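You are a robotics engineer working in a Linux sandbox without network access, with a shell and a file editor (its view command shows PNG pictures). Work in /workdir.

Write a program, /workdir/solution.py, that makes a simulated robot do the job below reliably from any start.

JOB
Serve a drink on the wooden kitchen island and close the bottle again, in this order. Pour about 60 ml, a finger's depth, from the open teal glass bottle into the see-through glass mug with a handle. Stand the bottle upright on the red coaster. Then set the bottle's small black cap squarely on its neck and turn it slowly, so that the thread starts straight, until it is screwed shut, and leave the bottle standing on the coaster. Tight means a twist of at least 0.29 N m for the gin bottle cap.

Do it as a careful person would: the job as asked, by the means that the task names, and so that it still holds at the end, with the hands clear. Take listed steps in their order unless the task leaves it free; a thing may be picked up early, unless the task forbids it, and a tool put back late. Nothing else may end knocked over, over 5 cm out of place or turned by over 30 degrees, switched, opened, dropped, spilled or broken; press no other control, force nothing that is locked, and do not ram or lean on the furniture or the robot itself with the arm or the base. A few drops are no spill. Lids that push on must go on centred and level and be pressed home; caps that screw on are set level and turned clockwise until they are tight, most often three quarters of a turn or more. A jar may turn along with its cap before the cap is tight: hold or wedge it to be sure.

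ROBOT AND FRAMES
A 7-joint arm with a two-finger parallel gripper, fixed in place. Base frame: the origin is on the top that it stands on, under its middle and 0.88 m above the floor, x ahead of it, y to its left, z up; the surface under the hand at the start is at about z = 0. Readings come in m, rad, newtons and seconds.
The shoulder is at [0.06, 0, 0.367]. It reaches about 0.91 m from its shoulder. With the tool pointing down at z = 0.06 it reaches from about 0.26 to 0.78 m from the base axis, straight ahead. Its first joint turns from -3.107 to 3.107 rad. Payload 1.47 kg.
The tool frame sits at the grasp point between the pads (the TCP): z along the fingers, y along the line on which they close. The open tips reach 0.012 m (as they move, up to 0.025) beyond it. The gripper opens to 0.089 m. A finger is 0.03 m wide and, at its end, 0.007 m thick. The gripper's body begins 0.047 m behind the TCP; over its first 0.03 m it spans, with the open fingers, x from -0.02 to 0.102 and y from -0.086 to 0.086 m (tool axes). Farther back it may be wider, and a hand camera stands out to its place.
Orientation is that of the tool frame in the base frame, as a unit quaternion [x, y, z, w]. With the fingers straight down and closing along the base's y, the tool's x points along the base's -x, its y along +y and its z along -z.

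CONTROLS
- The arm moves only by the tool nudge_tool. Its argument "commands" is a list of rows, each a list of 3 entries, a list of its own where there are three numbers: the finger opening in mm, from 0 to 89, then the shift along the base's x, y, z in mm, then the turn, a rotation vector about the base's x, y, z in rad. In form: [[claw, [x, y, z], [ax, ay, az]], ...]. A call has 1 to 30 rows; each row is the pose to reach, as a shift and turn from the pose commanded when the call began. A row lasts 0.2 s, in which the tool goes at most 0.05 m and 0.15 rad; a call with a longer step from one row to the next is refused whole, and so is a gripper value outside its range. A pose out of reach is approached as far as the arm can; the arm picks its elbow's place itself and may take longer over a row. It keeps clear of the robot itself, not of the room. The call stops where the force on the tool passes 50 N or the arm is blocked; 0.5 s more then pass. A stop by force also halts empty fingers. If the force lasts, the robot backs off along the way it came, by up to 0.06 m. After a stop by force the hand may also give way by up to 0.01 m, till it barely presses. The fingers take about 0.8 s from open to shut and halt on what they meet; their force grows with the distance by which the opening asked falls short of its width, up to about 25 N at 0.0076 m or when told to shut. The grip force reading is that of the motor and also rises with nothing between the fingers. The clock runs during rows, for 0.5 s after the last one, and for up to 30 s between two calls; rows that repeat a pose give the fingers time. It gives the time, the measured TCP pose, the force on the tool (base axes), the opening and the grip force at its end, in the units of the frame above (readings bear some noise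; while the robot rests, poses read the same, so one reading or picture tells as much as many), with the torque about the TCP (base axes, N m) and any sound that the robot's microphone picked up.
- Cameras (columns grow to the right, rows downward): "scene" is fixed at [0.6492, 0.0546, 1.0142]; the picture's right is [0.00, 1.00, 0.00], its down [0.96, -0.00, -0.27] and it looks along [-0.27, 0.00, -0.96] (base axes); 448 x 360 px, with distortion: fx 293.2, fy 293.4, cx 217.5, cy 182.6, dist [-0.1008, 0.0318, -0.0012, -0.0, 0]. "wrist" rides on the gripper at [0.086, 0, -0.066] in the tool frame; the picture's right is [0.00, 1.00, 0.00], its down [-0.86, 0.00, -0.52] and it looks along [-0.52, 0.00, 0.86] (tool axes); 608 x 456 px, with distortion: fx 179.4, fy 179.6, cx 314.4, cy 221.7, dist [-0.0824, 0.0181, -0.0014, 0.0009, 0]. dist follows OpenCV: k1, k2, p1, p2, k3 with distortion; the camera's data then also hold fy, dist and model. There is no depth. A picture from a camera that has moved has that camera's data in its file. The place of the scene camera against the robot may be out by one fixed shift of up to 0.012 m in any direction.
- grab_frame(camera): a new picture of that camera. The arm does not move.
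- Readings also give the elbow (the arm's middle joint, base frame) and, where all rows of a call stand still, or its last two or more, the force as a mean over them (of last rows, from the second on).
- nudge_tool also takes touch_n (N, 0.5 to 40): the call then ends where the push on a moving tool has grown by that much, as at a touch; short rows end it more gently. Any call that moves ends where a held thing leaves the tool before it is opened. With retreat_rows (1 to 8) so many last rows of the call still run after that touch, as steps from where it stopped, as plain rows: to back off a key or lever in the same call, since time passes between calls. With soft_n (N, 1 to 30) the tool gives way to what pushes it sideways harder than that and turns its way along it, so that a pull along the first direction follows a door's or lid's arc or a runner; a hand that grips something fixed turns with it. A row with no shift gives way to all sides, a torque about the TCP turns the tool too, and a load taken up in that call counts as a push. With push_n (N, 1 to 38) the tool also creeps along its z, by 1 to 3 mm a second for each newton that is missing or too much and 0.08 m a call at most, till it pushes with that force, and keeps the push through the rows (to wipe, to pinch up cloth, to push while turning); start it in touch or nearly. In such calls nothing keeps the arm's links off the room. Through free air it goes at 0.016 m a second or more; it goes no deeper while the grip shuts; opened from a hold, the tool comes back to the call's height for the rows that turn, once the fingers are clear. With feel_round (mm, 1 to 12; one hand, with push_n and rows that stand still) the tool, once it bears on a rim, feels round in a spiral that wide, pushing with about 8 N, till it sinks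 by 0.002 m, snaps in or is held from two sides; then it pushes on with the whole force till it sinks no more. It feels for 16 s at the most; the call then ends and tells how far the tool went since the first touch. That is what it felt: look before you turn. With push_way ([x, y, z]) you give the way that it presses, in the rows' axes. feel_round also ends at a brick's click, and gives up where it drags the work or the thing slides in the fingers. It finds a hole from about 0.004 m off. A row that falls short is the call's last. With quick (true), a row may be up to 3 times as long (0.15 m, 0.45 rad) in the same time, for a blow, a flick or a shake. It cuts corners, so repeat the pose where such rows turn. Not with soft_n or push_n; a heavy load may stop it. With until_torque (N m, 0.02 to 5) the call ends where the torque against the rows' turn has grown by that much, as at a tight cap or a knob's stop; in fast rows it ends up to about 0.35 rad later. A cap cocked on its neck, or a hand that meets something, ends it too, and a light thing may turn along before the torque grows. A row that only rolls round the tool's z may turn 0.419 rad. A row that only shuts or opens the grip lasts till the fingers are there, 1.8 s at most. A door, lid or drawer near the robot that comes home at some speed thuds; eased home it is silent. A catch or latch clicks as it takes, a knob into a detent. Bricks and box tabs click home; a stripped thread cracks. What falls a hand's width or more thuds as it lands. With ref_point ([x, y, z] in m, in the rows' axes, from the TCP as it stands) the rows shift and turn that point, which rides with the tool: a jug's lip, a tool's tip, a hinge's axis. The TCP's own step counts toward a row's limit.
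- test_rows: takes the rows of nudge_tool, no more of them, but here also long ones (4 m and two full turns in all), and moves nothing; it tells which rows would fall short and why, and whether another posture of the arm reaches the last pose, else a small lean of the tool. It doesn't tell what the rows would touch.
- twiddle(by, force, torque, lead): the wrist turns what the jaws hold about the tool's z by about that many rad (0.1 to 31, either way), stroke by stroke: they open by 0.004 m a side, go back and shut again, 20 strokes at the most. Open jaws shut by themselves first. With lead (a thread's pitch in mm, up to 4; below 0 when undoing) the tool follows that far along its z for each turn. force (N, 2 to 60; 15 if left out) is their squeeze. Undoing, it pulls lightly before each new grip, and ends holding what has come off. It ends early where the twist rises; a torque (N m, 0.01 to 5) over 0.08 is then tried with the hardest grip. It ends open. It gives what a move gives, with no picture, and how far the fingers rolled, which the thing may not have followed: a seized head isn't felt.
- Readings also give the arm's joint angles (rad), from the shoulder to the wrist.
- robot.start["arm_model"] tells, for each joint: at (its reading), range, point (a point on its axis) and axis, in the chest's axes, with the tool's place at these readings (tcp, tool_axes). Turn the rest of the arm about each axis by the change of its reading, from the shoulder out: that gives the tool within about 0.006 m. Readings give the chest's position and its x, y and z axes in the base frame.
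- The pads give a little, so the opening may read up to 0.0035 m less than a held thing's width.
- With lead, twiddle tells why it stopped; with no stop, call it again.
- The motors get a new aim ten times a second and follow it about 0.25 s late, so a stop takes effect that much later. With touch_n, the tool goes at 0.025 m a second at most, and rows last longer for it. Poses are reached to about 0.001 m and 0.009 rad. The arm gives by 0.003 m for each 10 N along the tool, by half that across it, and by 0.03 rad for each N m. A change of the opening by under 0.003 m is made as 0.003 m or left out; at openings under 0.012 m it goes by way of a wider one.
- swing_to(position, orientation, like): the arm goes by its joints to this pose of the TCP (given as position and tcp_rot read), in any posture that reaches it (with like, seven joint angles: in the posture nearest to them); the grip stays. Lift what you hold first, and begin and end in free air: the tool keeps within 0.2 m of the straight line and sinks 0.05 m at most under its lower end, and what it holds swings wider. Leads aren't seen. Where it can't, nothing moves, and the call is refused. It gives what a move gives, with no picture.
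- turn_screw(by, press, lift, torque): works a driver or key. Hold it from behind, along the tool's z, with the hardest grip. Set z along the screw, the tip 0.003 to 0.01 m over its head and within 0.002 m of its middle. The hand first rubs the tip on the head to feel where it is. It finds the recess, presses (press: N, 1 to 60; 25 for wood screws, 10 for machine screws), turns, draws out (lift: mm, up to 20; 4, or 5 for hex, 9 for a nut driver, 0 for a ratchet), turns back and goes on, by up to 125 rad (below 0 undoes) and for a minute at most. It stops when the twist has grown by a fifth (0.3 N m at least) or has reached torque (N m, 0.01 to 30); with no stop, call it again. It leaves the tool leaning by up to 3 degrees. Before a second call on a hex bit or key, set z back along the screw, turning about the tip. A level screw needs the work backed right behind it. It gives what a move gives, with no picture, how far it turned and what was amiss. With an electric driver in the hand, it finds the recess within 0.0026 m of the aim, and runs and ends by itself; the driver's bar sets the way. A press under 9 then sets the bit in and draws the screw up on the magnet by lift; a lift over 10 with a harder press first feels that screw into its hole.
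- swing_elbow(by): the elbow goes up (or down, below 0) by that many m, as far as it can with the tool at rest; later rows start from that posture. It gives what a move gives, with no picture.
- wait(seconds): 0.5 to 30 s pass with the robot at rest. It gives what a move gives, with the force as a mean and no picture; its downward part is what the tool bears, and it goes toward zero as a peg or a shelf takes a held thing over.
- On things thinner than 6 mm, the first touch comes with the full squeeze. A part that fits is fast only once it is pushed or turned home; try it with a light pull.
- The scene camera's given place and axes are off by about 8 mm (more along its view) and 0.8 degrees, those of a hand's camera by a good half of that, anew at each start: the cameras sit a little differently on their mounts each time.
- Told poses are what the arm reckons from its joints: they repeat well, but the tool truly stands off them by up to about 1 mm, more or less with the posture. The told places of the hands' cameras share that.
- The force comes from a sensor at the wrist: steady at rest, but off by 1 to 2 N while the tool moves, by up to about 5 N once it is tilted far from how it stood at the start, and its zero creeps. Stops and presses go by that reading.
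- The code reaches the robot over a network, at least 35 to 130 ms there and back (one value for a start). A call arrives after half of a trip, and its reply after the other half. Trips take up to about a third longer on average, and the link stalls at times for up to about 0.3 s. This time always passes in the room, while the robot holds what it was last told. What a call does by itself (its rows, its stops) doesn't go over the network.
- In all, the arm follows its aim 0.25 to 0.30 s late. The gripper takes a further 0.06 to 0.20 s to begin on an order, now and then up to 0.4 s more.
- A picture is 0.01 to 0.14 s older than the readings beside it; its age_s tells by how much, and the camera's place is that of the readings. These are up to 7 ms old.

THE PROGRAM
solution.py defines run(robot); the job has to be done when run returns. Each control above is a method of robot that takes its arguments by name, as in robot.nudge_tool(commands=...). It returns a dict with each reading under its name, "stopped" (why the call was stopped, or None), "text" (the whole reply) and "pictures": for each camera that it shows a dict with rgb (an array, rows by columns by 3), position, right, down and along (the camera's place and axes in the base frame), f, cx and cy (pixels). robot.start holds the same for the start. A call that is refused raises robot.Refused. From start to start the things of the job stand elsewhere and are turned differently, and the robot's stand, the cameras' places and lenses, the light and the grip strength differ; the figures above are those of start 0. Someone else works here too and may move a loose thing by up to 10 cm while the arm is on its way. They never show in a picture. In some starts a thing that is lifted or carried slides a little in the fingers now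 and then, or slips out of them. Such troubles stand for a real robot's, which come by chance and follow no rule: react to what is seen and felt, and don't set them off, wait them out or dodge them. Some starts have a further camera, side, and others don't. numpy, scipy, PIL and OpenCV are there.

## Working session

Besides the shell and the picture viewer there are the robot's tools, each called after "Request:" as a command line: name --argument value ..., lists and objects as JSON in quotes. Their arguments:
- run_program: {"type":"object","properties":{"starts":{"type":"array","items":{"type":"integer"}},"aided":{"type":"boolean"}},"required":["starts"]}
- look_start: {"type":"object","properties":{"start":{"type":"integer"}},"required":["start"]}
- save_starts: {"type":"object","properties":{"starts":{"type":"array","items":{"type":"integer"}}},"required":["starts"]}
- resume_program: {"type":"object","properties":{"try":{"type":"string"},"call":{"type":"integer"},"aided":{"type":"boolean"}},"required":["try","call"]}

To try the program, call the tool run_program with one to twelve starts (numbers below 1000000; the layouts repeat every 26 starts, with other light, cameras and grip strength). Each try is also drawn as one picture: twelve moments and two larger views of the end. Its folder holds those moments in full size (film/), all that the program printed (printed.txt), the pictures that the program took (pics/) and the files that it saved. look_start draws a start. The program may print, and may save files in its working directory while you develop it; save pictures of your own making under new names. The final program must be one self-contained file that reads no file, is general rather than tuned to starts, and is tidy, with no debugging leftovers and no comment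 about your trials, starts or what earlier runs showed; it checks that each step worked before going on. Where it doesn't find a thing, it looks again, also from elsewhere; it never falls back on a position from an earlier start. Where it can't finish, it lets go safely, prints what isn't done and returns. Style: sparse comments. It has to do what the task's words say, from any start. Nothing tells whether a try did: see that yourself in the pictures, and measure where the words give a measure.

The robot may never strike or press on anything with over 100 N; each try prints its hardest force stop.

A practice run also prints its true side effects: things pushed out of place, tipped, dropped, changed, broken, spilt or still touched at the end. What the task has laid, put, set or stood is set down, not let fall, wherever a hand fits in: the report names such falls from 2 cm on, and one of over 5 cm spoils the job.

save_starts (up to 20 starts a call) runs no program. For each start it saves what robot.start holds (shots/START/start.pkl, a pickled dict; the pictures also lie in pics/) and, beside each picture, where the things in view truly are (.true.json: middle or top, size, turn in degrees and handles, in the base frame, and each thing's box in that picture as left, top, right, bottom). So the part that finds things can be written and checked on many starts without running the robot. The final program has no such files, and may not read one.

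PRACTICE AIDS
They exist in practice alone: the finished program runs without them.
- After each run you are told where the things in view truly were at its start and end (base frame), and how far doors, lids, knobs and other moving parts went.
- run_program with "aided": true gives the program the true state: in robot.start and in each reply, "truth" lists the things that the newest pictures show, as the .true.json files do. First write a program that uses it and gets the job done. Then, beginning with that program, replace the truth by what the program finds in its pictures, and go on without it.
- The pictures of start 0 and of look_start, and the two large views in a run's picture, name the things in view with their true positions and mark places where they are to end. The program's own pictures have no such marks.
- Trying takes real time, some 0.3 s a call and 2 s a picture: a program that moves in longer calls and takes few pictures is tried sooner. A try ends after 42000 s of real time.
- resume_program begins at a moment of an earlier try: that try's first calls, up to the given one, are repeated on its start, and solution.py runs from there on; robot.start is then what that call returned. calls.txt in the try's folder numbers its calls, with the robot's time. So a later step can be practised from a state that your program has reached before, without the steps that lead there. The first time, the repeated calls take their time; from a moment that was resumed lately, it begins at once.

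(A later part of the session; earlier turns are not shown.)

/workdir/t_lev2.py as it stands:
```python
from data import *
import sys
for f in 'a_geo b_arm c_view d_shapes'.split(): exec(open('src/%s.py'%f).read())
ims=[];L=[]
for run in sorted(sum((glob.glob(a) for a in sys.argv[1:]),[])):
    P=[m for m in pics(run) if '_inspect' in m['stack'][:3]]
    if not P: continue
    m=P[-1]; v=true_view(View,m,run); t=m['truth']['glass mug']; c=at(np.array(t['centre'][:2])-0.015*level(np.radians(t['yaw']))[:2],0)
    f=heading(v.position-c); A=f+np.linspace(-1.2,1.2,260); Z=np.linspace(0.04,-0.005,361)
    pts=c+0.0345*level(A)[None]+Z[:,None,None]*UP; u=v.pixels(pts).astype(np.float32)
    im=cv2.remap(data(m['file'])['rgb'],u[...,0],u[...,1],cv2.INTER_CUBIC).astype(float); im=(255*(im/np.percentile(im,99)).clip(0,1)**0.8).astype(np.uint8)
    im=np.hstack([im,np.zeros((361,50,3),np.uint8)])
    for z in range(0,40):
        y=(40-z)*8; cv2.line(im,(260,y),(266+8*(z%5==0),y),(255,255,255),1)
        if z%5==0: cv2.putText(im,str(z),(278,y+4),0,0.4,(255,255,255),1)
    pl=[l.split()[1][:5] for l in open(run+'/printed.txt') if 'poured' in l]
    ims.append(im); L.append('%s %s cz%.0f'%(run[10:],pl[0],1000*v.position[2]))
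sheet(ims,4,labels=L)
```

View /workdir/view/lev_a.png

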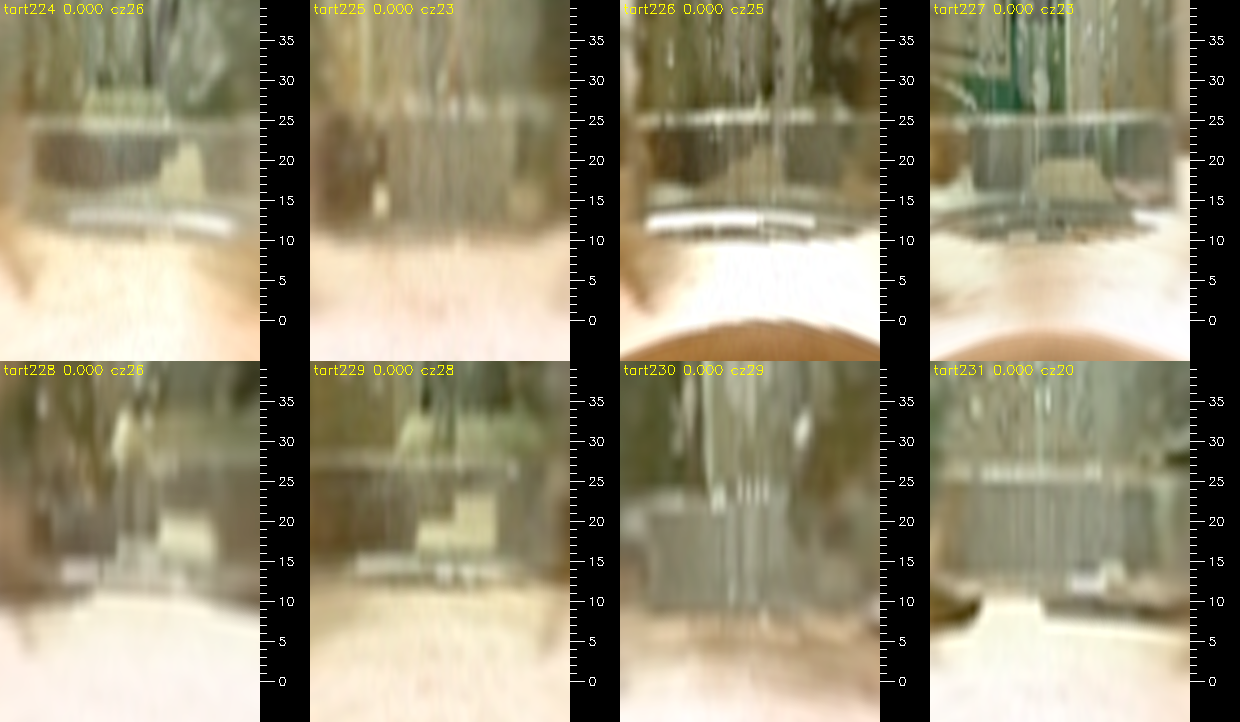

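Request:
resume_program --try "039_start232" --call 112 --aided true

```text
start 232: the program ran to its end; ended at 188 s after 14 calls; force stops 0; side effects: none; picture: runs/050_start232/film.png
truly, at the start (base frame, m): gin bottle middle [0.66, 0.094, 0.122], turned -39.0 degrees; glass mug middle [0.366, 0.013, 0.05], turned 106.0 degrees; coaster middle [0.492, 0.02, 0.003], turned 84.0 degrees; blender lid middle [0.35, -0.45, 0.3], turned 180.0 degrees; milk jug middle [0.26, -0.162, 0.065], turned 90.0 degrees; strawberry middle [0.373, -0.139, 0.015], turned -3.0 degrees; strawberry middle [0.425, -0.161, 0.016], turned 22.0 degrees; strawberry middle [0.452, -0.141, 0.015], turned -105.0 degrees; strawberry middle [0.378, -0.189, 0.017], turned 1.0 degrees; strawberry middle [0.417, -0.195, 0.017], turned -13.0 degrees; blender jug middle [0.325, -0.45, 0.203], turned -180.0 degrees; punnet middle [0.42, -0.17, 0.015], turned 0.0 degrees; strawberry middle [0.461, -0.194, 0.016], turned -20.0 degrees
truly, at the end (base frame, m): gin bottle middle [0.497, 0.02, 0.127], turned -141.0 degrees; glass mug middle [0.366, 0.013, 0.05], turned 106.0 degrees; coaster middle [0.492, 0.02, 0.003], turned 82.0 degrees; gin bottle cap middle [0.496, 0.02, 0.24], turned 27.0 degrees
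truly, parts that move: blender speed dial turns from 0 (shut) to 120 (open) degrees: 0 at the start, 0 to 0 on the way, 0 at the end; mixer whisk turns from 0 (shut) to 360 (open) degrees: -0 at the start, -0 to -0 on the way, -0 at the end
```

Request:
resume_program --try "039_start233" --call 116 --aided true

```text
start 233: the program ran to its end; ended at 187 s after 14 calls; force stops 0; side effects: none; picture: runs/051_start233/film.png
truly, at the start (base frame, m): gin bottle middle [0.627, 0.076, 0.122], turned 141.0 degrees; glass mug middle [0.343, 0.081, 0.05], turned -61.0 degrees; coaster middle [0.505, 0.01, 0.003], turned 0.0 degrees
truly, at the end (base frame, m): gin bottle middle [0.507, 0.016, 0.127], turned 46.0 degrees; glass mug middle [0.343, 0.081, 0.05], turned -61.0 degrees; coaster middle [0.506, 0.01, 0.003], turned -2.0 degrees; gin bottle cap middle [0.507, 0.016, 0.24], turned 26.0 degrees
truly, parts that move: blender speed dial turns from 0 (shut) to 120 (open) degrees: 0 at the start, 0 to 0 on the way, 0 at the end; mixer whisk turns from 0 (shut) to 360 (open) degrees: -0 at the start, -0 to -0 on the way, -0 at the end
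```

Request:
resume_program --try "039_start234" --call 115 --aided true

```text
start 234: the program ran to its end; ended at 194 s after 14 calls; force stops 0; side effects: none; picture: runs/052_start234/film.png
truly, at the start (base frame, m): gin bottle middle [0.638, 0.043, 0.122], turned -86.0 degrees; glass mug middle [0.376, 0.108, 0.05], turned 84.0 degrees; coaster middle [0.507, -0.016, 0.003], turned -93.0 degrees
truly, at the end (base frame, m): gin bottle middle [0.508, -0.018, 0.127], turned -179.0 degrees; glass mug middle [0.376, 0.108, 0.05], turned 84.0 degrees; coaster middle [0.508, -0.016, 0.003], turned -95.0 degrees; gin bottle cap middle [0.508, -0.018, 0.24], turned 22.0 degrees
truly, parts that move: mixer whisk turns from 0 (shut) to 360 (open) degrees: -0 at the start, -0 to -0 on the way, -0 at the end; blender speed dial turns from 0 (shut) to 120 (open) degrees: 0 at the start, 0 to 0 on the way, 0 at the end
```

Request:
resume_program --try "039_start235" --call 121 --aided true

```text
start 235: the program ran to its end; ended at 189 s after 14 calls; force stops 0; side effects: none; picture: runs/053_start235/film.png
truly, at the start (base frame, m): gin bottle middle [0.646, -0.046, 0.122], turned 177.0 degrees; glass mug middle [0.314, 0.067, 0.05], turned -57.0 degrees; coaster middle [0.514, 0.102, 0.003], turned -146.0 degrees; blender lid middle [0.35, -0.45, 0.3], turned 180.0 degrees; blender jug middle [0.325, -0.45, 0.203], turned -180.0 degrees; milk jug middle [0.26, -0.162, 0.065], turned 90.0 degrees; strawberry middle [0.425, -0.161, 0.016], turned 22.0 degrees; strawberry middle [0.452, -0.141, 0.015], turned -105.0 degrees; strawberry middle [0.417, -0.195, 0.017], turned -13.0 degrees; strawberry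 middle [0.461, -0.194, 0.016], turned -20.0 degrees; cream jug middle [0.59, -0.173, 0.045], turned 90.0 degrees; strawberry middle [0.373, -0.139, 0.015], turned -3.0 degrees; strawberry middle [0.378, -0.189, 0.017], turned 1.0 degrees; mixer head middle [0.69, -0.441, 0.247], turned to -0.0 degrees (shut 0.0, open 52.0); punnet middle [0.42, -0.17, 0.015], turned 0.0 degrees; blender rotor middle [0.35, -0.45, 0.127], turned to -0.0 degrees (shut 0.0, open 360.0)
truly, at the end (base frame, m): gin bottle middle [0.513, 0.099, 0.127], turned 102.0 degrees; glass mug middle [0.314, 0.067, 0.05], turned -56.0 degrees; coaster middle [0.515, 0.102, 0.003], turned -149.0 degrees; gin bottle cap middle [0.513, 0.099, 0.24], turned 19.0 degrees
truly, parts that move: mixer head turns from 0 (shut) to 52 (open) degrees: -0 at the start, -0 to -0 on the way, -0 at the end; blender rotor turns from 0 (shut) to 360 (open) degrees: -0 at the start, -0 to -0 on the way, -0 at the end; mixer whisk turns from 0 (shut) to 360 (open) degrees: -0 at the start, -0 to -0 on the way, -0 at the end
```

```bash
cd /workdir && cp old/final_c.py solution.py && cmp solution.py runs/039_start224/solution.py && echo restored; python3 t_lev2.py 'runs/05*' && cp view/m.png view/lev_b.png && echo ok
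```

```text
restored
ok
```

View /workdir/view/lev_b.png

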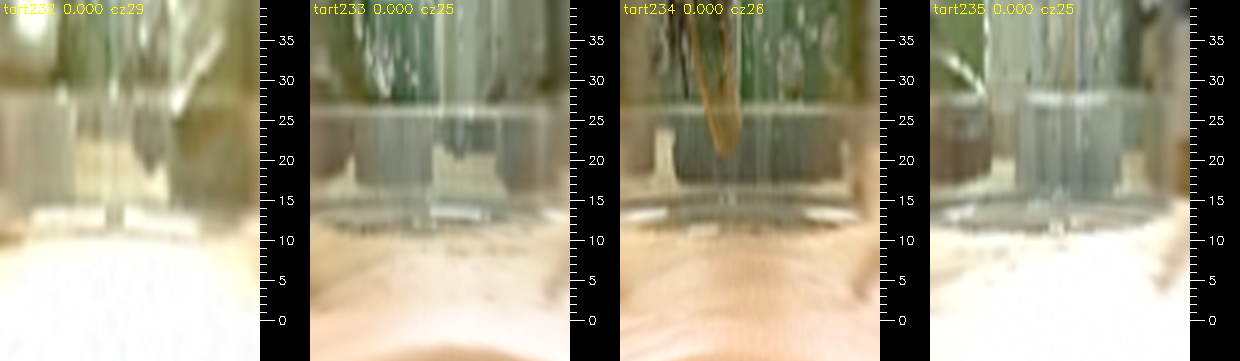

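```bash
cd /workdir && cmp solution.py old/final_c.py && python3 -m py_compile solution.py && wc -l solution.py && grep -nE "open\(|pickle|truth|imwrite|imread|import " solution.py; grep -n "#" solution.py | head -60
```

```text
1142 solution.py
2:import contextlib
3:import copy
4:import time
6:import cv2
7:import numpy as np
8:from scipy.spatial.transform import Rotation
13:# Shapes, as (radius, height) from the foot upwards.
80:# Balls (x, y, z, radius) that cover the hand and a held bottle, in the tool frame.
549:    # Planning
590:    # Finding things
657:    # The bottle
764:    # Pouring
829:    # The cap
```

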